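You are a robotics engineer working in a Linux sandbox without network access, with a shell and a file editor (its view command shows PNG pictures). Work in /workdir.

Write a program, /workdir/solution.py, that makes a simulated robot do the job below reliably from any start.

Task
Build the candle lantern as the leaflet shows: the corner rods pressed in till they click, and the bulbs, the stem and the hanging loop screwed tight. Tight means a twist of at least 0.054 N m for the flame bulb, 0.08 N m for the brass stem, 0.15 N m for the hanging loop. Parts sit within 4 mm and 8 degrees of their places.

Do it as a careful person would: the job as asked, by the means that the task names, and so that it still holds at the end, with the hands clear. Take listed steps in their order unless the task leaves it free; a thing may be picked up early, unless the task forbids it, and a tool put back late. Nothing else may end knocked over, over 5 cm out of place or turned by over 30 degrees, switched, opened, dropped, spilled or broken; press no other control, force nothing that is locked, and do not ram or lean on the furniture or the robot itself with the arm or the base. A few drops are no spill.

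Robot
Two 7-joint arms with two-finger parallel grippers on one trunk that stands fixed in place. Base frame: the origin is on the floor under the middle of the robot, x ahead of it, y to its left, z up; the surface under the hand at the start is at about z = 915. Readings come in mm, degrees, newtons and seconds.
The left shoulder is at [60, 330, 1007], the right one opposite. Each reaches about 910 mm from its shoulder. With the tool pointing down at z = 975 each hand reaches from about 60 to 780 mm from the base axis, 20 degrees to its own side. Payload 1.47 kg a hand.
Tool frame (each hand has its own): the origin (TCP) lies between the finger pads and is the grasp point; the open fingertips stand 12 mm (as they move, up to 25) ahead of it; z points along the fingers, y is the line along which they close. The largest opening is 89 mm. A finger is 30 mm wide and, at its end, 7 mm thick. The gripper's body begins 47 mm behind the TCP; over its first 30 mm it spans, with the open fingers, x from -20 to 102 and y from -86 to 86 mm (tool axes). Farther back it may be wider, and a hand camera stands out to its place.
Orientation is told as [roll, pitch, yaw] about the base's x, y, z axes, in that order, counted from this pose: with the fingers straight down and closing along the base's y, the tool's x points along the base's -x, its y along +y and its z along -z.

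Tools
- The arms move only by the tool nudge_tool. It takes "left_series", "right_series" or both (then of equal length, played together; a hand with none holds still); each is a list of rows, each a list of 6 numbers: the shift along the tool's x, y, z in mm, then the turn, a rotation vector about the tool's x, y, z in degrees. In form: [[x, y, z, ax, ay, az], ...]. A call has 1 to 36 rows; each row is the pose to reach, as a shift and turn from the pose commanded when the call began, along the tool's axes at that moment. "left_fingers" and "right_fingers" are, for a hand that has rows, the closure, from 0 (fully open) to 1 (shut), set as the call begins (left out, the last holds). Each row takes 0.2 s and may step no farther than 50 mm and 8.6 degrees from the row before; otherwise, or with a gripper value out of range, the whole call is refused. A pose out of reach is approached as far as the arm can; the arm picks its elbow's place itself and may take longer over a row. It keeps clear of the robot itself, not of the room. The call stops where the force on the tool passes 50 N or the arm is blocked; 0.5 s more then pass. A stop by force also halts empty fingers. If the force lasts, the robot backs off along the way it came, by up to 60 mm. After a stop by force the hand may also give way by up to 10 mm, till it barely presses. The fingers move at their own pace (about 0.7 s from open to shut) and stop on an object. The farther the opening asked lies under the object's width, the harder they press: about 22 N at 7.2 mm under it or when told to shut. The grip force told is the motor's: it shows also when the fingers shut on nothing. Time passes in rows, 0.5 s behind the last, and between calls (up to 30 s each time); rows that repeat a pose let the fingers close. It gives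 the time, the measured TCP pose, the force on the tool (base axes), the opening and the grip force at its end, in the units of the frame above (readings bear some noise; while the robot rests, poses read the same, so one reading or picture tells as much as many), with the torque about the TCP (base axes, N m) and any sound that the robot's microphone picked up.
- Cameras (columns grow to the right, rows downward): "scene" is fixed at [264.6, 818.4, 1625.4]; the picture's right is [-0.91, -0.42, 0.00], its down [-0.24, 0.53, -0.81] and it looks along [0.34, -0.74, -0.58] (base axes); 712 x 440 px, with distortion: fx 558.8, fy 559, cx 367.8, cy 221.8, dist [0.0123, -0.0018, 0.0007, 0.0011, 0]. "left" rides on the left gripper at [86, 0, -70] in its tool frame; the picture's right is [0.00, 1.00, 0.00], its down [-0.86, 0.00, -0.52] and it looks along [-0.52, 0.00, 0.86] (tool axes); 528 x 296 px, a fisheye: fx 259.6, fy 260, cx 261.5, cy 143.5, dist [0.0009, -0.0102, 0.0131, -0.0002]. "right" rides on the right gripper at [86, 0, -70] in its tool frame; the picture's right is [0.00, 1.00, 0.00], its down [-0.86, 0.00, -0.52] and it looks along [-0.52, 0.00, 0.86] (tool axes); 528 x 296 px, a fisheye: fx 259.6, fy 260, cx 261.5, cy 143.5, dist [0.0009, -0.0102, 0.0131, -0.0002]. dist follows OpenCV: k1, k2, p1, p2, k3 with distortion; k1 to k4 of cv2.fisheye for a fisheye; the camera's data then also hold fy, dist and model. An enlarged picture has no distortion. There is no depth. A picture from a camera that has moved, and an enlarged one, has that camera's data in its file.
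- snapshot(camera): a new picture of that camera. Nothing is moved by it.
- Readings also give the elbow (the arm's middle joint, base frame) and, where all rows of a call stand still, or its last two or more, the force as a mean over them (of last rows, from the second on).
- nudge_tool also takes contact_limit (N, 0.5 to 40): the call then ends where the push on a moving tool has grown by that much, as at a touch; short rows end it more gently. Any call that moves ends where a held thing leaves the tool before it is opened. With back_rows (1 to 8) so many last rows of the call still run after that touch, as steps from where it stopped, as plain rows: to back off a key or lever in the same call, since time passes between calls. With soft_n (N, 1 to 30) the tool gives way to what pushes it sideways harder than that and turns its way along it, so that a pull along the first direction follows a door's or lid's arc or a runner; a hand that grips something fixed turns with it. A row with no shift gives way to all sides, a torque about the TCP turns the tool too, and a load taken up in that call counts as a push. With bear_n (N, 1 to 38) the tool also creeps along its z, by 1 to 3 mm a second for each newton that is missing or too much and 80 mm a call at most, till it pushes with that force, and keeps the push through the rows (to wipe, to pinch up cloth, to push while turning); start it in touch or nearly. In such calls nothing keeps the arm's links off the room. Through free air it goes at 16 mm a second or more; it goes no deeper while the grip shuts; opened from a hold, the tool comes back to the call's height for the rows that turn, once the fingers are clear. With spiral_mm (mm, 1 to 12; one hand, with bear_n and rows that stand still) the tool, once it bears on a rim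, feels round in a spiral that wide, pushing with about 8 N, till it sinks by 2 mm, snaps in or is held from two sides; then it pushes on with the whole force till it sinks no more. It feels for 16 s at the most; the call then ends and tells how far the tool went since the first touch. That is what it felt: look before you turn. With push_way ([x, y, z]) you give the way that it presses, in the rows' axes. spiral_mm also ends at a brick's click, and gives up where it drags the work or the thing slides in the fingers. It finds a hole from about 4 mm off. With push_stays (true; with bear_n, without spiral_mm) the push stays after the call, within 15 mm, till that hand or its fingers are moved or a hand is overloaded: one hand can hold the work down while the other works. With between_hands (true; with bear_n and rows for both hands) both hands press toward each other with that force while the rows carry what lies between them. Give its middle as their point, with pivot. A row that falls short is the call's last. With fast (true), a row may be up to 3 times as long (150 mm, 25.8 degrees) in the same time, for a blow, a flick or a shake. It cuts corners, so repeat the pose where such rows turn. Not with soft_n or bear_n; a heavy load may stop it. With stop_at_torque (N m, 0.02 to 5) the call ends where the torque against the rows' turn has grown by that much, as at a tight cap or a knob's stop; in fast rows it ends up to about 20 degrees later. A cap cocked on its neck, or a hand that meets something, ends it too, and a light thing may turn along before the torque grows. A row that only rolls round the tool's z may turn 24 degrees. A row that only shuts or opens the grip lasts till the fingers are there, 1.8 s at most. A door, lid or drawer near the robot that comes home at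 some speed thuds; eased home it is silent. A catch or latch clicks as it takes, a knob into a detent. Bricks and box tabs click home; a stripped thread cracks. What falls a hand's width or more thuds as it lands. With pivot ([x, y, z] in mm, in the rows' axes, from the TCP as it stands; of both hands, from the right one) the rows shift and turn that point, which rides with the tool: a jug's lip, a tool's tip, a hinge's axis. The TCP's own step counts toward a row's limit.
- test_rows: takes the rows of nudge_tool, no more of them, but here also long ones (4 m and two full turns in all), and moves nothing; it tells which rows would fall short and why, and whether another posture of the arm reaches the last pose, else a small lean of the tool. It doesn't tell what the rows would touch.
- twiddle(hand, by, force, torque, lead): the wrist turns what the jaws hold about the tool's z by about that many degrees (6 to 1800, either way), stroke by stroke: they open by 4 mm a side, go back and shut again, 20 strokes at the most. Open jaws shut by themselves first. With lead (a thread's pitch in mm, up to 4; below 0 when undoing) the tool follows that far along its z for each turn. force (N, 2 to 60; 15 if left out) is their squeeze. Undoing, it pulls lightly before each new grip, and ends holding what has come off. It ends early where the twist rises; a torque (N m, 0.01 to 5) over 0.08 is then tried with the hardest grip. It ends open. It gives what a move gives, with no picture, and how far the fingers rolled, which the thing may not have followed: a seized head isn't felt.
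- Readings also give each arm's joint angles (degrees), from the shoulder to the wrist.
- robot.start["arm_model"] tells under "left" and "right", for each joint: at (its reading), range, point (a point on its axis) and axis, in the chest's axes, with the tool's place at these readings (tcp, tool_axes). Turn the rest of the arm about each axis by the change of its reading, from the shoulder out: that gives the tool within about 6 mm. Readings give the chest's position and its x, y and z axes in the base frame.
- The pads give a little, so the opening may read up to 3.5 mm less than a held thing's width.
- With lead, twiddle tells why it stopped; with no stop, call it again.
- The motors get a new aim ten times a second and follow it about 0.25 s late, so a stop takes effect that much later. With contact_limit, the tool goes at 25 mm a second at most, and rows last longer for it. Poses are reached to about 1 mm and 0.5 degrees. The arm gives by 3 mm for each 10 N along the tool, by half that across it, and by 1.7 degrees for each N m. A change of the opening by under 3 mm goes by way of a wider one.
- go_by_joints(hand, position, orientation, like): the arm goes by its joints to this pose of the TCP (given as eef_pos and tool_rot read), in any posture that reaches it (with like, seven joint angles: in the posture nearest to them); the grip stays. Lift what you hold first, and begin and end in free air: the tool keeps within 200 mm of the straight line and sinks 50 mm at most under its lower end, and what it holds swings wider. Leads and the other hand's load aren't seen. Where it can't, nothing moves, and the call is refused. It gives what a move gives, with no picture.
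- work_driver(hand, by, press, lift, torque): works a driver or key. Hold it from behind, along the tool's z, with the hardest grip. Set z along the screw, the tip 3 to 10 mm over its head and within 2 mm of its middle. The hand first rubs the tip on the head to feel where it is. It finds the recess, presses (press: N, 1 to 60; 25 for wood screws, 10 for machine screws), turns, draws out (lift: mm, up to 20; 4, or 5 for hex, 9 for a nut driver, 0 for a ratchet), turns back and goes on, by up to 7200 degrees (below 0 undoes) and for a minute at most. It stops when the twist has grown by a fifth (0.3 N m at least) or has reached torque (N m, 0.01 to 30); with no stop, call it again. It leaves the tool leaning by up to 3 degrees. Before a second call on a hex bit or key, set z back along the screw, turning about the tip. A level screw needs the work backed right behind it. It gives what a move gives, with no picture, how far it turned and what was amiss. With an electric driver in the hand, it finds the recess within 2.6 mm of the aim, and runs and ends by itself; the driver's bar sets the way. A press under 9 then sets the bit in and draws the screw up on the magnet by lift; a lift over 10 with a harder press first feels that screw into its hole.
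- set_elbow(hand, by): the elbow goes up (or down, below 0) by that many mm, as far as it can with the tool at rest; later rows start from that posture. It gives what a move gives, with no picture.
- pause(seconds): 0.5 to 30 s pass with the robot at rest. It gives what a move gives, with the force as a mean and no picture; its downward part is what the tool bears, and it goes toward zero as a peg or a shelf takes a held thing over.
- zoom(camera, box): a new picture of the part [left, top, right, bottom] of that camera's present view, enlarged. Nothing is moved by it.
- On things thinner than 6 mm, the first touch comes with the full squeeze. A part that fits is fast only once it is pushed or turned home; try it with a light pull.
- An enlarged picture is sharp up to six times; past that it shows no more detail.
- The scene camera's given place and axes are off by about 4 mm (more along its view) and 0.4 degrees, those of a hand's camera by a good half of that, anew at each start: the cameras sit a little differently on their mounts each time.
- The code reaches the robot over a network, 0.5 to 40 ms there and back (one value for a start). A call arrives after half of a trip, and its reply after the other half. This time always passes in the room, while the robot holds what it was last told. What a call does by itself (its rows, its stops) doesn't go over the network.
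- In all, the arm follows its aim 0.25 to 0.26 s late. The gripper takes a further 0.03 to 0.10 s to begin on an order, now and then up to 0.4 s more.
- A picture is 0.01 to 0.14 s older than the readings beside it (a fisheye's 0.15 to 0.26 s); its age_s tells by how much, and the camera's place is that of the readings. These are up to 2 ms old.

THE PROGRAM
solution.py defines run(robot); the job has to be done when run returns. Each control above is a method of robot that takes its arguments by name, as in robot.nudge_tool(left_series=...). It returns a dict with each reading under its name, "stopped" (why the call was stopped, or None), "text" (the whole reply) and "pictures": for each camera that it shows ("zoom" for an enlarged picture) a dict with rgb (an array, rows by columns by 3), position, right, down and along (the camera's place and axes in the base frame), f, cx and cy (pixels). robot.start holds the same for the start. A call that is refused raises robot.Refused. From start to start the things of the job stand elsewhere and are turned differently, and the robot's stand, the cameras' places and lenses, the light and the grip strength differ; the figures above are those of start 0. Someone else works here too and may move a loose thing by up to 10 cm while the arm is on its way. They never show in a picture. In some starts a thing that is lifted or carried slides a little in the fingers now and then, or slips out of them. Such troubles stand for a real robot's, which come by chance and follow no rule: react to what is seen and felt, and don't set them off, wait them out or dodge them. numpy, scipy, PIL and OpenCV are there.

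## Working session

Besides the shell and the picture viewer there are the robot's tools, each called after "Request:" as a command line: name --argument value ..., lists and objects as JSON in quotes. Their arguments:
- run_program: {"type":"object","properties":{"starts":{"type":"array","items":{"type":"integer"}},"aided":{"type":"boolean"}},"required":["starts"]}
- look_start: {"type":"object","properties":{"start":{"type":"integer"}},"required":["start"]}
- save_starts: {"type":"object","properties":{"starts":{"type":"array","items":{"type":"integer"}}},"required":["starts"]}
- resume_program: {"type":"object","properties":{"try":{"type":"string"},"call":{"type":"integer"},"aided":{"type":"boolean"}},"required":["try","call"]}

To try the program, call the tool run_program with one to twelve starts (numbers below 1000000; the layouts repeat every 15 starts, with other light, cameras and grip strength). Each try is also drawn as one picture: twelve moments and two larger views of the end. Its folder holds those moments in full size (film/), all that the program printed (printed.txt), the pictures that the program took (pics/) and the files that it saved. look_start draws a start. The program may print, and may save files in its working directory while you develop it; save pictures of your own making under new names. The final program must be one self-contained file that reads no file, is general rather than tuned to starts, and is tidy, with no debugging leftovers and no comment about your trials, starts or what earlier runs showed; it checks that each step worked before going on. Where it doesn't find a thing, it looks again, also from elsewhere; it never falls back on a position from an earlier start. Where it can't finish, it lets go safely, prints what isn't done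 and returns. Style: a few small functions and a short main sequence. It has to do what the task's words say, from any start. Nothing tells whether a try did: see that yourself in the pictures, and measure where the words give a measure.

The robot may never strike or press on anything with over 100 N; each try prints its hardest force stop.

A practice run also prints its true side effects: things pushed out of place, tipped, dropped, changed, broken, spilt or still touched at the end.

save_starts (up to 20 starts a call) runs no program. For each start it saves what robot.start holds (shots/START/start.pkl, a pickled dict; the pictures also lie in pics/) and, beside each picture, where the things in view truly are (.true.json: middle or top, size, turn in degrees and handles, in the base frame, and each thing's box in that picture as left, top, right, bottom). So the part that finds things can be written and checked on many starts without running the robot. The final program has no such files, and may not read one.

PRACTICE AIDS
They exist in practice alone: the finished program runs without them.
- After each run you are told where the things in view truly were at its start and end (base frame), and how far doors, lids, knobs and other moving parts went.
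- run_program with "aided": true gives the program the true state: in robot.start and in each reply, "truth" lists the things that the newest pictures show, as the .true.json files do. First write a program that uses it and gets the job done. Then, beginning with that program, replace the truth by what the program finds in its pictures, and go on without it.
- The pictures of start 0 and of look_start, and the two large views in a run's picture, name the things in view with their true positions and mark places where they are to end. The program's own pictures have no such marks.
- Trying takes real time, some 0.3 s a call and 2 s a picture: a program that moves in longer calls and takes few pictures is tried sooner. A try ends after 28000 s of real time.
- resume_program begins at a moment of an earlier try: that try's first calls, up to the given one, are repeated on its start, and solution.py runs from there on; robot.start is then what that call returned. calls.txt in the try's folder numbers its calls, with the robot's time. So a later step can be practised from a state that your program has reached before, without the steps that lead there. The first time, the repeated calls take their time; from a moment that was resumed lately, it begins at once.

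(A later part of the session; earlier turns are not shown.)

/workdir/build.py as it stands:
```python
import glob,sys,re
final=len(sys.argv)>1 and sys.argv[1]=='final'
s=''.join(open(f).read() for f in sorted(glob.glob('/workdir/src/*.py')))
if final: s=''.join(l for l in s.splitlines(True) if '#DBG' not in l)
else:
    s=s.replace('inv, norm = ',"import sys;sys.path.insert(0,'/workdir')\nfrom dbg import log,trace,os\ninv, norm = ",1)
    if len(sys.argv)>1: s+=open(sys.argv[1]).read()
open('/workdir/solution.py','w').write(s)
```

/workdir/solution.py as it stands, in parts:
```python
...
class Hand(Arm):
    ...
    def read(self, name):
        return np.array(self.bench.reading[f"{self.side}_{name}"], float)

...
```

```bash
cd /workdir && cat src/h_pick.py
```

```text
# ---------------------------------------------------------------- taking and placing

@dataclass
class Grasp:
    """How a part is held: its width, the height on it where the pads close, how far the fingertips reach past that,
    the lowest height that they may reach, and the room to each side of the open fingers."""
    width: float
    waist: float
    depth: float
    floor: float = 2.0
    room: float = 8.0


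GRASPS = {BASE: Grasp(12, 40, 14), SPACER: Grasp(29, 15, 10), CROSS: Grasp(26, 25, 7, 18, 4.5), SLEEVE: Grasp(22, 32, 12),
          BULB: Grasp(23.5, 26, 9), ROD: Grasp(12, 116, 16), STEM: Grasp(14, 132, 10), TOP: Grasp(28, 57, 4, 53),
          ROSETTE: Grasp(35, 5, 4, 1.0), LOOP: Grasp(6, 33, 11, room=10)}
PECKS = [(0, 0), (2, 0), (-2, 0), (0, 2), (0, -2), (2.5, 2.5), (-2.5, -2.5), (2.5, -2.5), (-2.5, 2.5), (0, 0)]


def grasp_pose(thing, heading, tilt):
    """The tool pose that holds a thing; heading and tilt are counted in the thing's own frame."""
    grasp, tip = GRASPS[thing.shape], fingertip(GRASPS[thing.shape].width)
    pose = thing.pose @ aimed((0, 0, grasp.waist), heading, tilt)
    pose = pose @ shift(np.clip(24 * pose[2, 0], -8, 8), 0, grasp.depth - tip)
    lowest = carry(pose, [(-15.5, 0, tip), (15.5, 0, tip)])[:, 2].min()
    floor = carry(thing.pose, thing.shape.cloud)[:, 2].min() + (2 if thing.lying else grasp.floor)
    return shift(z=max(floor - lowest, 0)) @ pose


def ways_to_hold(thing):
    """The headings and tilts in which the fingers may close on a thing."""
    if not thing.lying:
        return itertools.product(range(0, 360, thing.shape.period or 15), (0, 6, -6, 12, -12, 20, -20, 28, -28, 36, -36, 45))
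    upward = bearing(thing.pose[2, :2])
    return [(upward + turn, sign * tilt) for turn, sign in ((0, -1), (180, 1)) for tilt in (40, 50, 60, 75, 90)]


def ease(hand, pose, opening, lift, relief, own=None):
    """How comfortably a hand works at a pose: mostly the gap that it keeps. Below zero it cannot.
    The fingertips may come close to what the `own` relief shows."""
    slack, (_, _, winding) = hand.slack(shift(z=lift) @ pose), hand.bearings(pose)
    if min(slack, hand.slack(pose)) < 6 or abs(winding) > 155 or pose[2, 2] > 0.05:
        return -1.0
    points = hand.bulk(pose, opening)
    ahead = carry(inv(pose), points)[:, 2] > fingertip(opening) - 30
    gap = min(relief.gap(points), 16) if own is None else min(relief.gap(points), own.gap(points[~ahead]) + 4, 16)
    return gap if gap < 0 else 2 + gap + min(slack, 40) / 20 - abs(winding) / 100


def best_seating(hand, shape, grip, seats, lift, reliefs):
    """The handiest tool pose that puts a held shape on one of the seats, in any turn that fits: (ease, pose, seat's number)."""
    goals = [(seat @ spin(z=turn) @ inv(grip), number) for number, seat in enumerate(seats) for turn in range(0, 360, shape.period or 15)]
    return max(((ease(hand, goal, GRASPS[shape].width + 10, lift, *reliefs), goal, number) for goal, number in goals), key=lambda item: item[0])


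def plan(bench, things, seats, lift, host=None, obstacles=None):
    """The best way to take one of the things to one of the seats: (merit, hand, thing, heading, tilt). Lying things go first."""
    options, placing = [(-1.0, None, None, 0, 0)], {}
    for thing in things:
        grasp, others = GRASPS[thing.shape], obstacles or bench.besides(thing)
        at_pick = Relief(others), Relief([thing])
        at_seat = Relief([other for other in others if other is not host]), Relief([host] if host else [])
        for hand, (heading, tilt) in itertools.product(bench.hands, ways_to_hold(thing)):
            pose, way = grasp_pose(thing, heading, tilt), (hand, tilt, thing.lying)
            taking = ease(hand, pose, grasp.width + 2 * grasp.room, 45, *at_pick)
            if taking > 0 and way not in placing:
                placing[way] = best_seating(hand, thing.shape, inv(pose) @ thing.pose, seats, lift, at_seat)[0]
            if taking > 0 and placing[way] > 0:
                merit = 40 - 100 / (2 + taking) - 60 / (2 + placing[way]) - abs(tilt) / 6 - 2 * bool(tilt) + 25 * thing.lying
                failures = sum(norm(twist(inv(pose) @ failed)[3:]) < 40 for failed in thing.failed_grasps)
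                options.append((max(merit, 0.1) * 0.7 ** failures, hand, thing, heading, tilt))
    return max(options, key=lambda option: option[0])


def locate(hand, thing, reach=12.0):
    """Measures a loose thing's pose anew from where the hand is."""
    others = [other for other in hand.bench.besides(thing) if norm(other.middle - thing.middle) < 250]
    picture = hand.look(thing.middle, thing.shape.radius + reach + 5)
    tipping = 1.5 if thing.shape in (ROD, STEM) else 0
    pose, _ = pin_down(thing.shape, thing.pose, picture, reach, others)
    pose, share = fit(thing.shape, pose, [picture], (3, 3, 0.7, tipping, tipping, 3), others=others)
    log("locate", thing.shape.name, pose, round(share, 2), pose[:2, 3] - thing.pose[:2, 3], show=(picture, [(thing.shape, pose)]))  #DBG
    if share < 0.45:
        raise Trouble(f"the {thing.shape.name} is not where it was", thing)
    thing.pose = pose


def close_on(hand, thing, goal):
    """Lowers the open fingers to the goal and shuts them; tells whether they hold the thing. For a flat one they feel for the table."""
    grasp = GRASPS[thing.shape]
    past = 6 if grasp.floor < 2 else 0
    above = hand.descend(shift(z=-past) @ goal, *((3, 3) if past else (5, 5))) - past
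    log(" at grasp", round(above, 1), hand.read("ft_force"))  #DBG
    if above > 4.5:
        return False
    hand.settle(shift(z=above + 2.5 if past else max(above - 0.5, 0)) @ goal, 2)
    hand.grip(max(grasp.width - 10, 0))
    return abs(hand.opening - grasp.width) < 4 and hand.read("grip_force") > 10


def take(bench, things, seats, lift, host=None):
    """Looks at one of the loose things from close by, grips it so that it can go to one of the seats, and lifts it. Gives the hand."""
    merit, hand, thing, heading, tilt = plan(bench, things, seats, lift, host)
    log("plan", things[0].shape.name, round(merit, 1), hand and hand.side, heading, tilt, thing and thing.pose)  #DBG
    if not hand:
        raise Trouble(f"no hand can take the {things[0].shape.name} to its place", things[0])
    grasp = GRASPS[thing.shape]
    opening, planned = grasp.width + 2 * grasp.room, grasp_pose(thing, heading, tilt)
    above = carry(thing.pose, thing.shape.cloud)[:, 2].max() - carry(planned, (0, 0, fingertip(opening)))[2] + 15.5 * abs(planned[2, 0]) + 6
    thing.failed_grasps.append(planned)
    hand.travel(hand.leaned(shift(z=above + 25) @ planned), max(opening, 60))
    locate(hand, thing)
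    if not thing.shape.period:
        heading = bearing(thing.pose[:3, :3].T @ planned[:3, :3] @ spin(y=-tilt)[:3, 0])
    goal = grasp_pose(thing, heading, tilt)
    hand.slide(hand.leaned(shift(z=above) @ goal, 4), opening=opening)
    hand.settle(shift(z=min(above, 45)) @ goal)
    if not close_on(hand, thing, goal):
        log("no grip", hand.opening, hand.read("grip_force"), hand.pose[:3, 3] - goal[:3, 3])  #DBG
        hand.grip(opening)
        raise Trouble(f"the fingers did not close on the {thing.shape.name}")
    grip = inv(hand.pose) @ thing.pose
    log("took", thing.shape.name, hand.side, round(tilt), "o", hand.opening, "g", hand.read("grip_force"), grip[:3, 3])  #DBG
    grip[1, 3] -= carry(grip, (0, 0, grasp.waist))[1]
    hand.load, hand.origin = Thing(thing.shape, grip), thing
    bench.loose.remove(thing)
    thing.failed_grasps.pop()
    hand.lift(45, 12)
    check_load(hand)
    return hand


def holds(hand):
    return hand.read("grip_force") > 5 and hand.opening > GRASPS[hand.load.shape].width - 5


def check_load(hand):
    if not holds(hand):
        raise Trouble(f"the {hand.load.shape.name} slipped out of the fingers")


def measure_load(hand, pictures):
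    """Finds how the held thing sits in the fingers now: it may have slid or swung between the pads."""
    shape, axes = hand.load.shape, hand.pose[:3, :3]
    held = hand.pose @ hand.load.pose
    waist = carry(held, (0, 0, GRASPS[shape].waist))
    pose = snap(shape, [held], pictures[0], axes.T[1:2], 3, 0.5)
    pose, share = fit(shape, pose, pictures, (1, 1, 0.7, 0.7, 1, 0.7), axes, waist)
    if share < 0.7:
        swung = [moved(pose, np.r_[0, 0, 0, angle * axes[:, 1]], waist) for angle in np.arange(-12, 12.1, 1.5)]
        slid = fit(shape, snap(shape, swung, pictures[0], axes.T[::2], 10, 1), pictures, (4, 1, 4, 0.7, 4, 0.7), axes, waist)
        log(" slid?", round(share, 2), round(slid[1], 2), np.r_[axes.T @ (carry(slid[0], (0, 0, GRASPS[shape].waist)) - waist), axes.T @ twist(slid[0] @ inv(held))[3:]])  #DBG
        pose, share = slid if slid[1] > share + 0.15 else (pose, share)
    log("load", shape.name, np.r_[axes.T @ (carry(pose, (0, 0, GRASPS[shape].waist)) - waist), axes.T @ twist(pose @ inv(held))[3:]], round(share, 2), show=(pictures[0], [(shape, pose)]))  #DBG
    hand.load.pose = inv(hand.pose) @ pose


def ensemble(host, things):
    """One shape for a host with the parts that sit on it."""
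    parts = [solid.at(thing.seat) for thing in things if thing.host is host for solid in thing.shape.solids]
    return Shape(host.shape.name, host.shape.solids + parts, host.shape.period)


def locate_host(hand, host, pictures):
    """Measures the pose of the lantern's base or cross anew. The cross can only turn on the base."""
    sight = ensemble(host, hand.bench.lantern)
    others = [thing for thing in hand.bench.lantern if host not in (thing, thing.host)]
    others += [(hand.load.shape, hand.pose @ hand.load.pose)] if hand.load else []
    pose, _ = pin_down(sight, host.pose, pictures[0], 7, others)
    pose, share = fit(sight, pose, pictures, (3, 3, 1.5, 0.3, 0.3, 2), others=others)
    log("host", sight.name, pose, round(share, 2), twist(inv(host.pose) @ pose), show=(pictures[0], [(sight, pose)], others))  #DBG
    if share < 0.4:
        raise Trouble(f"the {host.shape.name} is not where it was", host.root)
    host.root.pose = shift(*(pose - host.pose)[:3, 3]) @ host.root.pose
    host.pose = pose


def line_up(hand, host, seats, entry):
    """Carries the held thing over one of the seats on the host and looks at both. Gives the tool pose that seats it, and the seat."""
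    bench, shape = hand.bench, hand.load.shape
    reliefs = Relief(bench.besides(host)), Relief([host])
    _, goal, number = best_seating(hand, shape, hand.load.pose, [host.pose @ seat for seat in seats], entry + 8, reliefs)
    turned_seat = inv(host.pose) @ goal @ hand.load.pose
    hand.travel(hand.leaned(shift(z=entry + 22) @ goal, 4))
    check_load(hand)
    held = hand.pose @ hand.load.pose
    pictures = [hand.look(carry(held, shape.middle), shape.radius + 12), hand.look(carry(host.pose @ turned_seat, (0, 0, entry)), host.shape.radius * 0.85)]
    if shape in (ROD, STEM):
        pictures.append(hand.look(held[:3, 3], 40))
    measure_load(hand, pictures if shape in (ROD, STEM) else pictures[:1])
    locate_host(hand, host, pictures[1:] + pictures[:1])
    target = host.pose @ turned_seat
    if not shape.period:
        target = target @ spin(z=bearing((inv(target) @ hand.pose @ hand.load.pose)[:3, 0]))
    return target @ inv(hand.load.pose), seats[number]


def lower(hand, goal, entry, feel):
    """Lowers the held thing toward its seat and presses it home; gives how far short of the seat it stays.
    With `feel` it feels round for the way in where it lands on a rim."""
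    def short():
        return hand.pose[2, 3] - goal[2, 3]

    hand.settle(shift(z=entry + 3) @ goal, 5)
    hand.descend(shift(z=-3) @ goal)
    log(" down", (hand.pose - goal)[:3, 3], hand.read("ft_force"))  #DBG
    while (before := short()) > 1.5 and holds(hand):
        hand.press(12 if entry > 10 else 7, min(int(before / 3) + 5, 36), soft_n=2)
        log(" bear", (hand.pose - goal)[:3, 3], hand.read("ft_force"))  #DBG
        if feel and short() > max(before - 3, entry - 5):
            feel = hand.press(12, 3, spiral_mm=4)
            log(" spiral", (hand.pose - goal)[:3, 3], hand.read("ft_force"))  #DBG
        if short() > before - 1.5:
            break
    check_load(hand)
    return short()


def insert(hand, goal, entry):
    """Puts the held thing on its seat, trying a little to each side where it does not go in."""
    highest = 0.0
    for number, (x, y) in enumerate(PECKS):
        short = lower(hand, shift(*(x * goal[:2, 0] + y * goal[:2, 1])) @ goal, entry, feel=entry > 10 and not number)
        if short < min(3.0, entry / 2) or short < min(highest - 3, 5):
            return
        highest = max(highest, short)
        hand.slide(shift(z=entry + 3 - short) @ hand.aim, 12)
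    raise Trouble(f"the {hand.load.shape.name} did not go into its place")


def let_go(hand):
    """Opens the fingers and draws the hand back."""
    width, hand.load = GRASPS[hand.load.shape].width, None
    hand.grip(width + 10)
    hand.lift(50)


def set_down(hand, pose):
    """Puts the held thing on the table at a pose."""
    bench, thing = hand.bench, hand.origin
    _, goal, _ = best_seating(hand, thing.shape, hand.load.pose, [pose], 45, [Relief(bench.things)])
    hand.travel(hand.leaned(shift(z=40) @ goal, 4))
    check_load(hand)
    hand.settle(shift(z=33 if thing.shape in (ROD, STEM) else 15) @ goal)
    if hand.descend(shift(z=-6) @ goal, np.clip(4 - hand.read("ft_force")[2], 4, 20), 4) > 13:
        raise Trouble(f"the {thing.shape.name} met something where it was to be put down")
    log("set down", thing.shape.name, hand.pose @ hand.load.pose, hand.read("ft_force"))  #DBG
    thing.pose = goal @ hand.load.pose
    bench.loose.append(thing)
    let_go(hand)


def move(bench, thing, site):
    """Moves a loose thing to another place on the table."""
    hand = take(bench, [thing], [site], 45)
    set_down(hand, site)
    locate(hand, thing)
```

```bash
cd /workdir && cat src/i_steps.py dbg.py
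```

```text
# ---------------------------------------------------------------- screwing

@dataclass
class Thread:
    """How far a part sinks and turns till it is tight, the twist that it needs and gets (N m), and the height of the TCP on it."""
    sink: float
    angle: float
    needs: float
    gets: float
    height: float


def come_over(bench, thing, height, opening):
    """Brings an upright hand round a part of the lantern, its TCP at a height on the part's axis. Gives the hand."""
    def goal():
        point = carry(thing.pose, (0, 0, height))
        azimuth = bearing(point - hand.shoulder)
        return aimed(point, azimuth + (wrap(bearing(thing.pose[:3, 0]) - azimuth - 10, 180) + 10 if thing.shape is LOOP else 0))

    point = carry(thing.pose, (0, 0, height + 25))
    hand = max(bench.hands, key=lambda hand: min(hand.slack(aimed(point, 0)), 30) + 5 * (hand is bench.at_work))
    clear = thing.shape.high[2] - height + fingertip(opening) + 5
    hand.travel(hand.leaned(shift(z=clear + 10) @ goal(), 4), opening)
    locate_host(hand, thing.host, [hand.look(thing.middle, 0.85 * thing.host.shape.radius)])
    hand.settle(hand.leaned(shift(z=clear) @ goal(), 4))
    if hand.descend(goal()) > 4:
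        raise Trouble(f"the fingers met something beside the {thing.shape.name}")
    hand.settle(goal())
    return hand


def twiddle(hand, thread):
    """Screws a round part in; gives the angle turned, and whether it ended tight."""
    turned = 0.0
    for _ in range(4):
        text = hand.act("twiddle", by=thread.angle + 200, force=15, torque=thread.gets, lead=min(360 * thread.sink / thread.angle, 4))["text"]
        turned += sum(abs(float(angle)) for angle in re.findall(r"fingers rolled: (-?[\d.]+)", text))
        slipped = re.search(r"slip, at about ([\d.]+)", text)
        if "stopped:" in text:
            return turned, "rose to the torque" in text or bool(slipped and float(slipped[1]) > 1.2 * thread.needs)
    return turned, False


def cinch(hand, torque):
    """Turns on in small steps till the twist, as the mean of some readings, is reached; tells whether it was."""
    for _ in range(20):
        held = np.mean([hand.bench.call("pause", seconds=0.5)[f"{hand.side}_moment"][2] for _ in range(8)])
        log("  twist", round(held, 3), hand.pose, hand.opening, hand.read("ft_force"))  #DBG
        if held > torque:
            return True
        hand.follow([hand.aim @ spin(z=2)])
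    return False


def wind(hand, thread):
    """Screws a flat part in by half turns, the fingers opening wide between them; gives the angle turned, and whether it ended tight."""
    turned, tight = 0.0, False
    for _ in range(18):
        hand.grip(0)
        if hand.opening < 3:
            break
        winding = hand.bearings(hand.pose)[2]
        stroke = [hand.aim @ spin(z=angle) for angle in np.linspace(0, winding + 80, int((winding + 80) / 5) + 2)[1:]]
        stop = hand.follow(stroke, bear_n=3, stop_at_torque=0.1)
        log("stroke", stop and stop[:60], round(turned), hand.pose, hand.read("ft_force"), hand.read("moment"))  #DBG
        tight = bool(stop) and cinch(hand, thread.gets)
        turned += winding - hand.bearings(hand.pose)[2]
        if tight:
            break
        if hand.bearings(hand.pose)[2] < -60:
            hand.grip(50)
            hand.follow([hand.aim @ spin(z=-angle) for angle in (*range(20, 181, 20), 180)])
    hand.grip(50)
    return turned, tight


def tighten(bench, thing, thread, progress):
    """Screws a part that stands in its thread tight. `progress` lists the angles that it has been turned by."""
    hand = come_over(bench, thing, thread.height, 50 if thing.shape is LOOP else GRASPS[thing.shape].width + 16)
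    turned, tight = (wind if thing.shape is LOOP else twiddle)(hand, thread)
    progress.append(turned)
    thing.seat = thing.seat @ spin(z=-turned)
    log("tight", thing.shape.name, tight, progress)  #DBG
    if tight and sum(progress) < 0.5 * thread.angle and thing.shape is not LOOP:
        hand.act("twiddle", by=-sum(progress) - 30, force=15, torque=2 * thread.gets, lead=-360 * thread.sink / thread.angle)
        progress.clear()
        raise Trouble(f"the {thing.shape.name} jammed in its thread")
    if not tight:
        raise Trouble(f"the {thing.shape.name} did not come tight")
    thing.seat = thing.seat @ shift(z=-thread.sink)
    hand.lift(55)


# ---------------------------------------------------------------- the steps

@dataclass
class Step:
    """A step of the leaflet: the part, what it goes on, its seats there, how deep it goes in, and its thread if it has one."""
    shape: Shape
    host: Shape
    seats: list
    entry: float
    thread: Thread = None


def raised(places, height):
    return [place @ shift(z=height) for place in places]


CANDLE_STEPS = [Step(SPACER, BASE, [shift(z=9)], 62), Step(CROSS, BASE, [shift(z=31)], 40), Step(SLEEVE, CROSS, raised(SOCKETS, 15), 45),
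                Step(BULB, CROSS, raised(SOCKETS, 55), 5, Thread(6, 880, 0.054, 0.1, 40))]
CAGE_STEPS = [Step(ROD, BASE, raised(CORNERS, 15.5), 15.5), Step(STEM, BASE, [shift(z=63.8)], 7, Thread(3.8, 1450, 0.08, 0.12, 147)),
              Step(TOP, BASE, [shift(z=166.5)], 38)]
CROWN_STEPS = [Step(ROSETTE, BASE, [shift(z=226.5)], 18), Step(LOOP, BASE, [shift(z=238.3)], 5.7, Thread(4.3, 1550, 0.15, 0.21, 46))]


def free_site(bench, thing, cost, gap):
    """The cheapest place on the table where a thing keeps a gap from all others."""
    relief, foot = Relief(bench.besides(thing)), thing.shape.cloud[thing.shape.cloud[:, 2] < 9]
    layer = relief.layers[Relief.GAPS.index(gap)]
    places = [np.array([x, y, TABLE]) for x, y in itertools.product(range(350, 640, 5), range(-250, 400, 5))]
    for place in sorted(places, key=lambda place: cost(place) + 0.1 * norm(place - thing.pose[:3, 3])):
        for turn in sorted(range(-45, 45, 9), key=abs) if thing.shape is BASE else [0]:
            site = frame(place, (0, 0, bearing(thing.pose[:3, 0]) + turn))
            points = carry(site, foot)
            if points[:, 0].min() > 310 and layer[relief.cells(points)].max() < TABLE:
                return site
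    raise Trouble(f"there is no free place for the {thing.shape.name}")


def spans(bench, place):
    """How far a place is from the left and from the right shoulder."""
    return [norm((place - hand.shoulder)[:2]) for hand in bench.hands]


def place_base(bench):
    """Sets the base where an upright hand can reach the top of the finished lantern."""
    def cost(place):
        left, right = spans(bench, place)
        return 3 * max(min(left, right) - 520, 0) + max(right - 560, 0) + 0.5 * max(left - 560, 0)

    base = bench.stock(BASE)[0]
    if min(spans(bench, base.pose[:3, 3])) > 530:
        move(bench, base, free_site(bench, base, cost, 12))
    bench.loose.remove(base)
    bench.lantern.append(base)


def make_room(bench):
    """Moves the parts that go on last to a handier place, if the cage would keep the hands from them."""
    def cost(place):
        return 3 * max(240 - norm(place - base.pose[:3, 3]), 0) + max(spans(bench, place)[side] - 520, 0)

    base = bench.lantern[0]
    side = bench.hands.index(bench.nearest(base.middle))
    by_then = bench.fixtures + bench.lantern + [Thing(step.shape, base.pose @ seat) for step in CAGE_STEPS for seat in step.seats]
    for step in CROWN_STEPS:
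        for thing in bench.stock(step.shape):
            merit = 0 if thing.lying else plan(bench, [thing], [base.pose @ step.seats[0]], step.entry + 8, base, by_then)[0]
            log("room", thing.shape.name, round(merit, 1), norm(thing.middle - base.middle))  #DBG
            if merit < 26.5:
                site = free_site(bench, thing, cost, 30)
                if plan(bench, [thing], [site], 45)[0] > max(merit + 2, 15):
                    move(bench, thing, site)


def click_home(hand, clicks):
    """Presses a rod till it has been heard to click."""
    for force in (12, 15, 18):
        if hand.bench.clicks == clicks:
            hand.press(force, 6, soft_n=2)
    if hand.bench.clicks == clicks:
        raise Trouble("the rod did not click")


def seen_in_place(bench, thing):
    """Whether a part is seen on its seat, from where the hand is or else from two other sides."""
    hand, others, radius = bench.at_work, bench.besides(thing), thing.shape.radius + 30
    for winding in (None, 70, -70):
        picture = hand.look(thing.middle, radius) if winding is None else hand.view(thing.middle, radius, winding, 0, 200)
        pose = snap(thing.shape, [thing.pose], picture, np.eye(3)[:2], 4, 1, others)
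        pose, share = fit(thing.shape, pose, [picture], (2, 2, 2, 2, 2, 3), others=others)
        log("check", thing.shape.name, twist(inv(thing.pose) @ pose), round(share, 2), show=(picture, [(thing.shape, pose)], others))  #DBG
        if share > 0.5:
            return True
    return False


def add_part(bench, step):
    """Puts one part of a step on a free seat; gives it as built in."""
    host = bench.built(step.host)[0]
    seats = [seat for seat in step.seats if all(norm((seat - thing.seat)[:2, 3]) > 10 for thing in bench.built(step.shape))]
    hand = take(bench, supply(bench, step.shape), [host.pose @ seat for seat in seats], step.entry + 8, host)
    goal, seat = line_up(hand, host, seats, step.entry)
    clicks = bench.clicks
    insert(hand, goal, step.entry)
    if step.shape is ROD:
        click_home(hand, clicks)
    turn = bearing((inv(host.pose @ seat) @ hand.pose @ hand.load.pose)[:3, 0]) if step.shape is LOOP else 0
    thing = Thing(step.shape, host.pose @ seat @ spin(z=turn), host)
    bench.lantern.append(thing)
    let_go(hand)
    if not seen_in_place(bench, thing):
        fallen = Thing(thing.shape, thing.pose)
        if search(bench, fallen):
            bench.lantern.remove(thing)
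            bench.loose.append(fallen)
            raise Trouble(f"the {thing.shape.name} fell off the lantern")
        print(f"The {thing.shape.name} was felt to go into its place, but could not be seen there.")
    return thing


def square_cross(bench):
    """Turns the cross, which has some play on its post, back to the middle of that play."""
    base, cross = bench.lantern[0], bench.built(CROSS)[0]
    for _ in range(3):
        hand = bench.at_work
        picture = hand.view(cross.middle, 100, 0, 0, 260)
        for host in (base, cross):
            locate_host(hand, host, [picture])
        skew = bearing(cross.seat[:3, 0])
        log("skew", round(skew, 1))  #DBG
        if abs(skew) < 2:
            return
        hand = come_over(bench, min(bench.built(BULB), key=lambda bulb: min(spans(bench, bulb.middle))), 40, 40)
        hand.grip(GRASPS[BULB].width - 4)
        hand.settle(moved(hand.pose, np.array([0, 0, 0, 0, 0, -skew]), cross.middle))
        hand.grip(40)
        hand.lift(55)


def empty_hands(bench):
    """Puts back what a hand still holds, counts what it lost as lying where it was taken, and draws the hand up."""
    for hand in bench.hands:
        if hand.load and holds(hand):
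            set_down(hand, hand.origin.pose)
        elif hand.load:
            bench.loose.append(hand.origin)
            hand.load = None
        elif hand.read("grip_force") > 5:
            hand.grip(hand.opening + 16)
    if bench.at_work and bench.at_work.pose[2, 3] < TABLE + 320:
        bench.at_work.lift(50)


def persist(bench, action, *arguments):
    """Does something; after any trouble it frees the hands, looks for what is missing and tries again."""
    trouble = None
    for _ in range(6):
        try:
            if trouble:
                print(f"Trying again: {trouble}.")
                empty_hands(bench)
                if trouble.missing and not search(bench, trouble.missing) and trouble.missing.shape in SMALL_PARTS:
                    bench.loose.remove(trouble.missing)
            return action(bench, *arguments)
        except Trouble as latest:
            log("TROUBLE", latest)  #DBG
            trouble = latest
    raise trouble


def carry_out(bench, steps, to_do):
    for step in steps:
        for _ in step.seats:
            thing = persist(bench, add_part, step)
            if step.thread:
                persist(bench, tighten, thing, step.thread, [])
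            to_do.remove(step.shape.name)


def retire(bench):
    """Lets go safely and takes both hands away."""
    empty_hands(bench)
    for hand in sorted(bench.hands, key=lambda hand: hand is not bench.at_work):
        hand.park()


def run(robot):
    bench = Bench(robot)
    to_do = [step.shape.name for step in CANDLE_STEPS + CAGE_STEPS + CROWN_STEPS for _ in step.seats]
    try:
        persist(bench, take_stock)
        persist(bench, place_base)
        persist(bench, make_room)
        carry_out(bench, CANDLE_STEPS, to_do)
        persist(bench, square_cross)
        for step in CROWN_STEPS:
            persist(bench, supply, step.shape)
        persist(bench, make_room)
        carry_out(bench, CAGE_STEPS + CROWN_STEPS, to_do)
        print("The lantern is built.")
    except Trouble as trouble:
        print(f"Gave up: {trouble}. Not done: {', '.join(to_do)}.")
    try:
        persist(bench, retire)
    except Trouble as trouble:
        print(f"The hands are not clear: {trouble}.")
import os,time,pickle
import numpy as np,cv2
STATE={'n':0,'t':0,'bench':None}
def fmt(v):
    if isinstance(v,np.ndarray) and v.ndim==0: v=float(v)
    if isinstance(v,np.ndarray) and v.shape==(4,4):
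        return f"<{v[0,3]:.1f},{v[1,3]:.1f},{v[2,3]-915:.1f} y{np.degrees(np.arctan2(v[1,0],v[0,0])):.1f} l{np.degrees(np.arccos(np.clip(v[2,2],-1,1))):.1f}>"
    if isinstance(v,(np.ndarray,list,tuple)): return '['+' '.join(fmt(x) for x in v)+']'
    if isinstance(v,(float,np.floating)): return f'{v:.2f}'.rstrip('0').rstrip('.') if abs(v)<10 else f'{v:.1f}'.rstrip('0').rstrip('.')
    return str(v)
def log(*a,show=None):
    open('log.txt','a').write(f"{STATE['n']} {STATE['t']:.0f}s "+' '.join(fmt(x) for x in a)+'\n')
    if show:
        pic=show[0];im=pic.image.clip(0,255).astype(np.uint8)
        for (sh,po),col in zip(show[1],[(0,255,0),(255,0,255),(0,200,255)]*9):
            P,_=sh.outline(po,pic.eye,300+int(3*sh.radius));P=P[pic.shows(P,[o for o in (show[2] if len(show)>2 else []) if tuple(o)[0] is not sh])]
            for u in pic.project(P): cv2.circle(im,tuple((u*16).astype(int)),8,col,-1,cv2.LINE_AA,4)
        cv2.imwrite(f"o{STATE['n']:03d}_{a[0].strip()}.jpg",im[...,::-1])
def trace(bench,name,args,r):
    STATE['n']+=1;STATE['t']=bench.reading['time'];STATE['bench']=bench
    x=' | '.join(l for l in r['text'].split('\n') if not l.startswith(('left_','right_','chest','time','left joints','right joints','stops so far')) and l.strip())
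    x=x.replace("the force on the tool changed by as much as was asked; the commanded pose now lies on the row's line, as far along as the tool got",'touch')
    s=args.get('hand') or args.get('camera') or ('left' if 'left_series' in args else 'right' if 'right_series' in args else bench.at_work.side)
    R=bench.reading
    if s in('left','right'):
        open('trace.txt','a').write(f"{STATE['n']} {R['time']} {name} {s} rows={len(args.get(s+'_series',[]))} {({k:v for k,v in args.items() if 'series' not in k})} p={R[s+'_eef_pos']} r={R[s+'_tool_rot']} F={R[s+'_ft_force']} M={R[s+'_moment']} o={R[s+'_opening']} g={R[s+'_grip_force']} J={R[s+'_joint angles']} {x if name!='zoom' else ''}\n")
    if name not in('zoom','set_elbow') and x and not x.endswith('touch'): log('   !',name,x[:260])
    if name=='zoom':
        h=[h for h in bench.hands if h.side==s]
        if h: pickle.dump((STATE['n'],s,h[0].pose,h[0].opening,(h[0].level,h[0].mount),r.get('truth'),h[0].load and (h[0].load.shape.name,h[0].load.pose),[(t.shape.name,t.pose) for t in bench.things]),open('zooms.pkl','ab'))
```

```bash
cd /workdir && python3 build.py && python3 -c "import ast;ast.parse(open('solution.py').read())"
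```

```text
(no output)
```

Request:
run_program --starts '[45,46,47,48,49,50,51,52]'

```text
start 45: the program ran to its end; ended at 1791 s after 1131 calls; force stops 0; side effects: none; picture: runs/020_start45/film.png
truly, at the start (base frame, mm): lantern base middle [600.0, 50.0, 951.0], turned -171.0 degrees; brass spacer middle [586.0, 245.0, 926.0], turned 155.0 degrees; candle arm cross middle [676.0, 362.0, 945.0], turned 72.0 degrees; candle sleeve middle [344.0, 124.0, 937.0], turned -101.0 degrees; candle sleeve middle [754.0, -149.0, 937.0], turned 163.0 degrees; candle sleeve middle [324.0, -123.0, 937.0], turned 28.0 degrees; candle sleeve middle [534.0, -293.0, 937.0], turned -87.0 degrees; arched top frame middle [440.0, 296.0, 945.0], turned -89.0 degrees; brass rosette middle [385.0, 61.0, 919.0], turned 153.0 degrees; flame bulb middle [389.0, 66.0, 934.0], turned 35.0 degrees; corner rod middle [596.0, -131.0, 1004.0], turned -174.0 degrees; flame bulb middle [491.0, -214.0, 944.0], turned -177.0 degrees; corner rod middle [601.0, -180.0, 1004.0], turned -174.0 degrees; flame bulb middle [413.0, -68.0, 944.0], turned -41.0 degrees; corner rod middle [606.0, -230.0, 1004.0], turned -174.0 degrees; flame bulb middle [469.0, 49.0, 944.0], turned -50.0 degrees
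truly, at the end (base frame, mm): lantern base middle [537.0, 123.0, 951.0], turned 126.0 degrees; brass spacer middle [537.0, 123.0, 935.0], turned 57.0 degrees; candle arm cross middle [536.0, 123.0, 976.0], turned 36.0 degrees; candle sleeve middle [510.0, 160.0, 983.0], turned -88.0 degrees; candle sleeve middle [574.0, 150.0, 983.0], turned -179.0 degrees; candle sleeve middle [564.0, 87.0, 983.0], turned 63.0 degrees; candle sleeve middle [500.0, 96.0, 983.0], turned 92.0 degrees; arched top frame middle [537.0, 123.0, 1111.0], turned -144.0 degrees; brass rosette middle [538.0, 123.0, 1145.0], turned 175.0 degrees; flame bulb middle [509.0, 160.0, 1024.0], turned -45.0 degrees; corner rod middle [522.0, 31.0, 1012.0], turned 153.0 degrees; flame bulb middle [564.0, 86.0, 1024.0], turned 6.0 degrees; corner rod middle [445.0, 138.0, 1012.0], turned 173.0 degrees; flame bulb middle [499.0, 96.0, 1024.0], turned 159.0 degrees; corner rod middle [629.0, 108.0, 1012.0], turned -92.0 degrees; flame bulb middle [574.0, 150.0, 1024.0], turned -167.0 degrees
The lantern is built.

start 46: the program ran to its end; ended at 1625 s after 983 calls; force stops 0; side effects: none; picture: runs/020_start46/film.png
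truly, at the start (base frame, mm): lantern base middle [616.0, 57.0, 951.0], turned 82.0 degrees; brass spacer middle [494.0, 198.0, 926.0], turned 133.0 degrees; candle arm cross middle [662.0, 321.0, 945.0], turned -59.0 degrees; candle sleeve middle [391.0, 33.0, 937.0], turned -101.0 degrees; candle sleeve middle [471.0, -57.0, 937.0], turned 62.0 degrees; candle sleeve middle [487.0, -128.0, 937.0], turned 65.0 degrees; candle sleeve middle [581.0, -360.0, 937.0], turned -158.0 degrees; arched top frame middle [433.0, 357.0, 945.0], turned 3.0 degrees; brass rosette middle [480.0, 30.0, 919.0], turned 2.0 degrees; flame bulb middle [390.0, -67.0, 944.0], turned 160.0 degrees; corner rod middle [697.0, -124.0, 1004.0], turned 178.0 degrees; flame bulb middle [338.0, -276.0, 944.0], turned -55.0 degrees; corner rod middle [696.0, -173.0, 1004.0], turned 178.0 degrees; flame bulb middle [507.0, -263.0, 944.0], turned -76.0 degrees; corner rod middle [695.0, -223.0, 1004.0], turned 178.0 degrees; flame bulb middle [489.0, -325.0, 944.0], turned -93.0 degrees
truly, at the end (base frame, mm): lantern base middle [396.0, 137.0, 951.0], turned 88.0 degrees; brass spacer middle [396.0, 137.0, 935.0], turned 42.0 degrees; candle arm cross middle [397.0, 137.0, 976.0], turned -92.0 degrees; candle sleeve middle [395.0, 91.0, 983.0], turned -134.0 degrees; candle sleeve middle [442.0, 135.0, 983.0], turned 81.0 degrees; candle sleeve middle [398.0, 183.0, 983.0], turned 70.0 degrees; candle sleeve middle [351.0, 139.0, 983.0], turned -104.0 degrees; arched top frame middle [397.0, 137.0, 1111.0], turned -3.0 degrees; brass rosette middle [397.0, 137.0, 1145.0], turned 18.0 degrees; flame bulb middle [351.0, 138.0, 1024.0], turned -40.0 degrees; corner rod middle [465.0, 200.0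, 1012.0], turned -150.0 degrees; flame bulb middle [398.0, 183.0, 1024.0], turned 95.0 degrees; corner rod middle [333.0, 206.0, 1012.0], turned -161.0 degrees; flame bulb middle [395.0, 91.0, 1024.0], turned 57.0 degrees; corner rod middle [460.0, 69.0, 1012.0], turned 161.0 degrees; flame bulb middle [443.0, 135.0, 1024.0], turned 138.0 degrees
The lantern is built.

start 47: the program ran to its end; ended at 1010 s after 519 calls; force stops 0; side effects: lantern stem is still touched; picture: runs/020_start47/film.png
truly, at the start (base frame, mm): lantern base middle [519.0, 130.0, 951.0], turned -144.0 degrees; brass spacer middle [744.0, 132.0, 926.0], turned 3.0 degrees; candle arm cross middle [663.0, 366.0, 945.0], turned 106.0 degrees; candle sleeve middle [758.0, -232.0, 937.0], turned -38.0 degrees; candle sleeve middle [667.0, 16.0, 937.0], turned 95.0 degrees; candle sleeve middle [770.0, -67.0, 937.0], turned -154.0 degrees; candle sleeve middle [355.0, -178.0, 937.0], turned -127.0 degrees; arched top frame middle [464.0, 378.0, 945.0], turned -74.0 degrees; brass rosette middle [686.0, 168.0, 919.0], turned -82.0 degrees; flame bulb middle [369.0, 7.0, 944.0], turned -75.0 degrees; corner rod middle [646.0, -83.0, 1004.0], turned 168.0 degrees; flame bulb middle [326.0, 167.0, 944.0], turned 143.0 degrees; corner rod middle [635.0, -132.0, 1004.0], turned 168.0 degrees; flame bulb middle [330.0, -93.0, 944.0], turned -63.0 degrees; corner rod middle [625.0, -181.0, 1004.0], turned 168.0 degrees; flame bulb middle [502.0, -170.0, 944.0], turned 97.0 degrees
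truly, at the end (base frame, mm): lantern base middle [519.0, 130.0, 951.0], turned -144.0 degrees; brass spacer middle [520.0, 130.0, 935.0], turned -16.0 degrees; candle arm cross middle [519.0, 131.0, 976.0], turned 35.0 degrees; candle sleeve middle [546.0, 94.0, 983.0], turned -7.0 degrees; candle sleeve middle [493.0, 168.0, 983.0], turned 101.0 degrees; candle sleeve middle [557.0, 158.0, 983.0], turned -127.0 degrees; candle sleeve middle [482.0, 104.0, 983.0], turned -104.0 degrees; arched top frame middle [464.0, 378.0, 945.0], turned -74.0 degrees; brass rosette middle [686.0, 168.0, 919.0], turned -82.0 degrees; flame bulb middle [546.0, 93.0, 1024.0], turned 131.0 degrees; corner rod middle [534.0, 223.0, 1012.0], turned -142.0 degrees; flame bulb middle [482.0, 104.0, 1024.0], turned -53.0 degrees; corner rod middle [611.0, 116.0, 1012.0], turned 179.0 degrees; flame bulb middle [493.0, 168.0, 1024.0], turned -178.0 degrees; corner rod middle [505.0, 38.0, 1012.0], turned 160.0 degrees; flame bulb middle [557.0, 158.0, 1024.0], turned -3.0 degrees
Trying again: the stem did not go into its place.
Trying again: the stem met something where it was to be put down.
Trying again: the stem met something where it was to be put down.
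Trying again: the stem met something where it was to be put down.
Trying again: the stem met something where it was to be put down.
Gave up: the stem met something where it was to be put down. Not done: stem, top frame, rosette, loop.
Trying again: the stem met something where it was to be put down.
Trying again: the stem met something where it was to be put down.
Trying again: the stem met something where it was to be put down.
Trying again: the stem met something where it was to be put down.
Trying again: the stem met something where it was to be put down.
The hands are not clear: the stem met something where it was to be put down.

start 48: the program ran to its end; ended at 497 s after 268 calls; force stops 0; side effects: none; picture: runs/020_start48/film.png
truly, at the start (base frame, mm): lantern base middle [654.0, -26.0, 951.0], turned 67.0 degrees; brass spacer middle [506.0, 0.0, 926.0], turned 11.0 degrees; candle arm cross middle [664.0, 307.0, 945.0], turned -131.0 degrees; candle sleeve middle [698.0, -260.0, 937.0], turned -114.0 degrees; candle sleeve middle [403.0, -69.0, 937.0], turned -74.0 degrees; candle sleeve middle [520.0, -183.0, 937.0], turned 13.0 degrees; candle sleeve middle [331.0, -244.0, 937.0], turned -7.0 degrees; arched top frame middle [455.0, 290.0, 945.0], turned -99.0 degrees; brass rosette middle [518.0, -83.0, 919.0], turned 173.0 degrees; flame bulb middle [336.0, -364.0, 926.0], turned -79.0 degrees; corner rod middle [592.0, -205.0, 1004.0], turned 180.0 degrees; flame bulb middle [513.0, -264.0, 944.0], turned 168.0 degrees; corner rod middle [592.0, -255.0, 1004.0], turned 180.0 degrees; flame bulb middle [501.0, -369.0, 944.0], turned -60.0 degrees; corner rod middle [592.0, -305.0, 1004.0], turned 180.0 degrees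; flame bulb middle [368.0, -162.0, 944.0], turned -81.0 degrees
truly, at the end (base frame, mm): lantern base middle [424.0, 65.0, 951.0], turned 49.0 degrees; brass spacer middle [424.0, 65.0, 935.0], turned 12.0 degrees; candle arm cross middle [424.0, 65.0, 976.0], turned -131.0 degrees; candle sleeve middle [698.0, -260.0, 937.0], turned -114.0 degrees; candle sleeve middle [389.0, 96.0, 983.0], turned -50.0 degrees; candle sleeve middle [394.0, 30.0, 983.0], turned 44.0 degrees; candle sleeve middle [459.0, 35.0, 983.0], turned 21.0 degrees; arched top frame middle [455.0, 290.0, 945.0], turned -99.0 degrees; brass rosette middle [518.0, -83.0, 919.0], turned 173.0 degrees; flame bulb middle [336.0, -364.0, 926.0], turned -79.0 degrees; corner rod middle [592.0, -205.0, 1004.0], turned 180.0 degrees; flame bulb middle [513.0, -264.0, 944.0], turned 168.0 degrees; corner rod middle [592.0, -255.0, 1004.0], turned 180.0 degrees; flame bulb middle [501.0, -369.0, 944.0], turned -60.0 degrees; corner rod middle [592.0, -305.0, 1004.0], turned 180.0 degrees; flame bulb middle [368.0, -162.0, 944.0], turned -81.0 degrees
Trying again: no hand can take the sleeve to its place.
Trying again: no hand can take the sleeve to its place.
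Trying again: no hand can take the sleeve to its place.
Trying again: no hand can take the sleeve to its place.
Trying again: no hand can take the sleeve to its place.
Gave up: no hand can take the sleeve to its place. Not done: sleeve, bulb, bulb, bulb, bulb, rod, rod, rod, rod, stem, top frame, rosette, loop.

start 49: the program ran to its end; ended at 936 s after 476 calls; force stops 0; side effects: lantern rod0 is still touched; picture: runs/020_start49/film.png
truly, at the start (base frame, mm): lantern base middle [522.0, 114.0, 951.0], turned 168.0 degrees; brass spacer middle [604.0, 253.0, 926.0], turned -86.0 degrees; candle arm cross middle [614.0, 398.0, 945.0], turned -88.0 degrees; candle sleeve middle [482.0, 259.0, 937.0], turned -160.0 degrees; candle sleeve middle [346.0, -26.0, 937.0], turned -31.0 degrees; candle sleeve middle [371.0, 95.0, 937.0], turned -177.0 degrees; candle sleeve middle [755.0, -180.0, 937.0], turned -163.0 degrees; arched top frame middle [420.0, 412.0, 945.0], turned -140.0 degrees; brass rosette middle [332.0, 218.0, 919.0], turned 140.0 degrees; flame bulb middle [713.0, 78.0, 944.0], turned -175.0 degrees; corner rod middle [631.0, -52.0, 1004.0], turned 180.0 degrees; flame bulb middle [305.0, 97.0, 944.0], turned 147.0 degrees; corner rod middle [630.0, -102.0, 1004.0], turned 180.0 degrees; flame bulb middle [324.0, -113.0, 944.0], turned 94.0 degrees; corner rod middle [630.0, -152.0, 1004.0], turned 180.0 degrees; flame bulb middle [529.0, -104.0, 944.0], turned 23.0 degrees
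truly, at the end (base frame, mm): lantern base middle [522.0, 114.0, 951.0], turned 168.0 degrees; brass spacer middle [521.0, 114.0, 935.0], turned -96.0 degrees; candle arm cross middle [522.0, 113.0, 976.0], turned -101.0 degrees; candle sleeve middle [478.0, 122.0, 983.0], turned -172.0 degrees; candle sleeve middle [513.0, 69.0, 983.0], turned -33.0 degrees; candle sleeve middle [531.0, 158.0, 983.0], turned -159.0 degrees; candle sleeve middle [567.0, 105.0, 983.0], turned -150.0 degrees; arched top frame middle [420.0, 412.0, 945.0], turned -140.0 degrees; brass rosette middle [332.0, 218.0, 919.0], turned 140.0 degrees; flame bulb middle [531.0, 159.0, 1024.0], turned -4.0 degrees; corner rod middle [631.0, -50.0, 1034.0], turned -165.0 degrees; flame bulb middle [513.0, 68.0, 1024.0], turned -56.0 degrees; corner rod middle [471.0, 192.0, 1012.0], turned -173.0 degrees; flame bulb middle [477.0, 123.0, 1024.0], turned -53.0 degrees; corner rod middle [573.0, 36.0, 1012.0], turned 147.0 degrees; flame bulb middle [567.0, 104.0, 1024.0], turned -106.0 degrees
Trying again: the rod did not go into its place.
Trying again: the rod met something where it was to be put down.
Trying again: the rod met something where it was to be put down.
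Trying again: the rod met something where it was to be put down.
Trying again: the rod met something where it was to be put down.
Gave up: the rod met something where it was to be put down. Not done: rod, stem, top frame, rosette, loop.
Trying again: the rod met something where it was to be put down.
Trying again: the rod met something where it was to be put down.
Trying again: the rod met something where it was to be put down.
Trying again: the rod met something where it was to be put down.
Trying again: the rod met something where it was to be put down.
The hands are not clear: the rod met something where it was to be put down.

start 50: the program ran to its end; ended at 1665 s after 988 calls; force stops 0; side effects: none; picture: runs/020_start50/film.png
truly, at the start (base frame, mm): lantern base middle [530.0, 119.0, 951.0], turned -89.0 degrees; brass spacer middle [669.0, 151.0, 926.0], turned 139.0 degrees; candle arm cross middle [670.0, 373.0, 945.0], turned 10.0 degrees; candle sleeve middle [390.0, -265.0, 937.0], turned -44.0 degrees; candle sleeve middle [482.0, -118.0, 937.0], turned 132.0 degrees; candle sleeve middle [704.0, 42.0, 937.0], turned 100.0 degrees; candle sleeve middle [328.0, -197.0, 937.0], turned -96.0 degrees; arched top frame middle [501.0, 368.0, 945.0], turned 93.0 degrees; brass rosette middle [362.0, 188.0, 919.0], turned 143.0 degrees; flame bulb middle [385.0, 251.0, 944.0], turned -154.0 degrees; corner rod middle [599.0, -36.0, 1004.0], turned -171.0 degrees; flame bulb middle [532.0, -224.0, 944.0], turned -25.0 degrees; corner rod middle [607.0, -85.0, 1004.0], turned -171.0 degrees; flame bulb middle [418.0, 14.0, 944.0], turned -64.0 degrees; corner rod middle [615.0, -135.0, 1004.0], turned -171.0 degrees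; flame bulb middle [328.0, -6.0, 944.0], turned -101.0 degrees
truly, at the end (base frame, mm): lantern base middle [537.0, 121.0, 951.0], turned -93.0 degrees; brass spacer middle [538.0, 121.0, 935.0], turned 63.0 degrees; candle arm cross middle [537.0, 121.0, 976.0], turned -3.0 degrees; candle sleeve middle [491.0, 123.0, 983.0], turned -2.0 degrees; candle sleeve middle [582.0, 118.0, 983.0], turned 118.0 degrees; candle sleeve middle [540.0, 166.0, 983.0], turned 102.0 degrees; candle sleeve middle [534.0, 75.0, 983.0], turned -58.0 degrees; arched top frame middle [537.0, 121.0, 1111.0], turned 86.0 degrees; brass rosette middle [537.0, 121.0, 1145.0], turned 167.0 degrees; flame bulb middle [540.0, 167.0, 1024.0], turned 116.0 degrees; corner rod middle [607.0, 183.0, 1012.0], turned -142.0 degrees; flame bulb middle [583.0, 118.0, 1024.0], turned -77.0 degrees; corner rod middle [599.0, 51.0, 1012.0], turned 162.0 degrees; flame bulb middle [491.0, 123.0, 1024.0], turned 71.0 degrees; corner rod middle [475.0, 191.0, 1012.0], turned 175.0 degrees; flame bulb middle [534.0, 75.0, 1024.0], turned 10.0 degrees
The lantern is built.

start 51: the program ran to its end; ended at 831 s after 370 calls; force stops 0; side effects: none; picture: runs/020_start51/film.png
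truly, at the start (base frame, mm): lantern base middle [542.0, 40.0, 951.0], turned -89.0 degrees; brass spacer middle [693.0, -36.0, 926.0], turned 93.0 degrees; candle arm cross middle [631.0, 358.0, 945.0], turned 170.0 degrees; candle sleeve middle [582.0, -79.0, 937.0], turned 35.0 degrees; candle sleeve middle [753.0, -11.0, 937.0], turned -5.0 degrees; candle sleeve middle [509.0, -197.0, 937.0], turned 96.0 degrees; candle sleeve middle [583.0, -204.0, 937.0], turned -136.0 degrees; arched top frame middle [436.0, 288.0, 945.0], turned 167.0 degrees; brass rosette middle [397.0, 156.0, 919.0], turned 178.0 degrees; flame bulb middle [478.0, 184.0, 926.0], turned 97.0 degrees; corner rod middle [651.0, -151.0, 1004.0], turned -179.0 degrees; flame bulb middle [296.0, 62.0, 944.0], turned -144.0 degrees; corner rod middle [652.0, -201.0, 1004.0], turned -179.0 degrees; flame bulb middle [535.0, -88.0, 944.0], turned 179.0 degrees; corner rod middle [652.0, -251.0, 1004.0], turned -179.0 degrees; flame bulb middle [582.0, -289.0, 944.0], turned -143.0 degrees
truly, at the end (base frame, mm): lantern base middle [484.0, 34.0, 951.0], turned -89.0 degrees; brass spacer middle [485.0, 34.0, 935.0], turned 70.0 degrees; candle arm cross middle [484.0, 35.0, 976.0], turned -178.0 degrees; candle sleeve middle [483.0, 81.0, 983.0], turned 65.0 degrees; candle sleeve middle [530.0, 36.0, 983.0], turned -5.0 degrees; candle sleeve middle [486.0, -11.0, 983.0], turned 109.0 degrees; candle sleeve middle [439.0, 33.0, 983.0], turned 118.0 degrees; arched top frame middle [436.0, 288.0, 945.0], turned 167.0 degrees; brass rosette middle [555.0, 264.0, 919.0], turned -160.0 degrees; flame bulb middle [478.0, 184.0, 926.0], turned 97.0 degrees; corner rod middle [651.0, -151.0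, 1004.0], turned -179.0 degrees; flame bulb middle [486.0, -11.0, 1024.0], turned 55.0 degrees; corner rod middle [652.0, -201.0, 1004.0], turned -179.0 degrees; flame bulb middle [438.0, 33.0, 1024.0], turned 29.0 degrees; corner rod middle [652.0, -251.0, 1004.0], turned -179.0 degrees; flame bulb middle [483.0, 81.0, 1024.0], turned -63.0 degrees
Trying again: no hand can take the bulb to its place.
Trying again: no hand can take the bulb to its place.
Trying again: no hand can take the bulb to its place.
Trying again: no hand can take the bulb to its place.
Trying again: no hand can take the bulb to its place.
Gave up: no hand can take the bulb to its place. Not done: bulb, rod, rod, rod, rod, stem, top frame, rosette, loop.

start 52: the program ran to its end; ended at 680 s after 375 calls; force stops 0; side effects: none; picture: runs/020_start52/film.png
truly, at the start (base frame, mm): lantern base middle [622.0, 30.0, 951.0], turned -80.0 degrees; brass spacer middle [343.0, 177.0, 926.0], turned -87.0 degrees; candle arm cross middle [681.0, 252.0, 945.0], turned -162.0 degrees; candle sleeve middle [540.0, -357.0, 937.0], turned 35.0 degrees; candle sleeve middle [423.0, -11.0, 937.0], turned -160.0 degrees; candle sleeve middle [492.0, -132.0, 937.0], turned -10.0 degrees; candle sleeve middle [457.0, -360.0, 937.0], turned -24.0 degrees; arched top frame middle [450.0, 349.0, 945.0], turned 163.0 degrees; brass rosette middle [453.0, 140.0, 919.0], turned -94.0 degrees; flame bulb middle [340.0, -149.0, 944.0], turned -43.0 degrees; corner rod middle [640.0, -125.0, 1004.0], turned 180.0 degrees; flame bulb middle [544.0, -97.0, 944.0], turned 19.0 degrees; corner rod middle [640.0, -175.0, 1004.0], turned 180.0 degrees; flame bulb middle [354.0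, -47.0, 944.0], turned 165.0 degrees; corner rod middle [640.0, -225.0, 1004.0], turned 180.0 degrees; flame bulb middle [721.0, -260.0, 944.0], turned 81.0 degrees
truly, at the end (base frame, mm): lantern base middle [509.0, 40.0, 951.0], turned -161.0 degrees; brass spacer middle [526.0, 11.0, 938.0], turned -161.0 degrees; candle arm cross middle [681.0, 252.0, 945.0], turned -162.0 degrees; candle sleeve middle [540.0, -357.0, 937.0], turned 35.0 degrees; candle sleeve middle [423.0, -11.0, 937.0], turned -160.0 degrees; candle sleeve middle [492.0, -132.0, 937.0], turned -10.0 degrees; candle sleeve middle [457.0, -360.0, 937.0], turned -24.0 degrees; arched top frame middle [450.0, 349.0, 945.0], turned 163.0 degrees; brass rosette middle [370.0, 234.0, 919.0], turned -36.0 degrees; flame bulb middle [340.0, -149.0, 944.0], turned -43.0 degrees; corner rod middle [640.0, -125.0, 1004.0], turned 180.0 degrees; flame bulb middle [544.0, -97.0, 944.0], turned 19.0 degrees; corner rod middle [640.0, -175.0, 1004.0], turned 180.0 degrees; flame bulb middle [354.0, -47.0, 944.0], turned 165.0 degrees; corner rod middle [640.0, -225.0, 1004.0], turned 180.0 degrees; flame bulb middle [721.0, -260.0, 944.0], turned 81.0 degrees
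Trying again: the spacer fell off the lantern.
Trying again: no hand can take the spacer to its place.
Trying again: no hand can take the spacer to its place.
Trying again: no hand can take the spacer to its place.
Trying again: the spacer did not go into its place.
Gave up: the spacer did not go into its place. Not done: spacer, cross, sleeve, sleeve, sleeve, sleeve, bulb, bulb, bulb, bulb, rod, rod, rod, rod, stem, top frame, rosette, loop.
```

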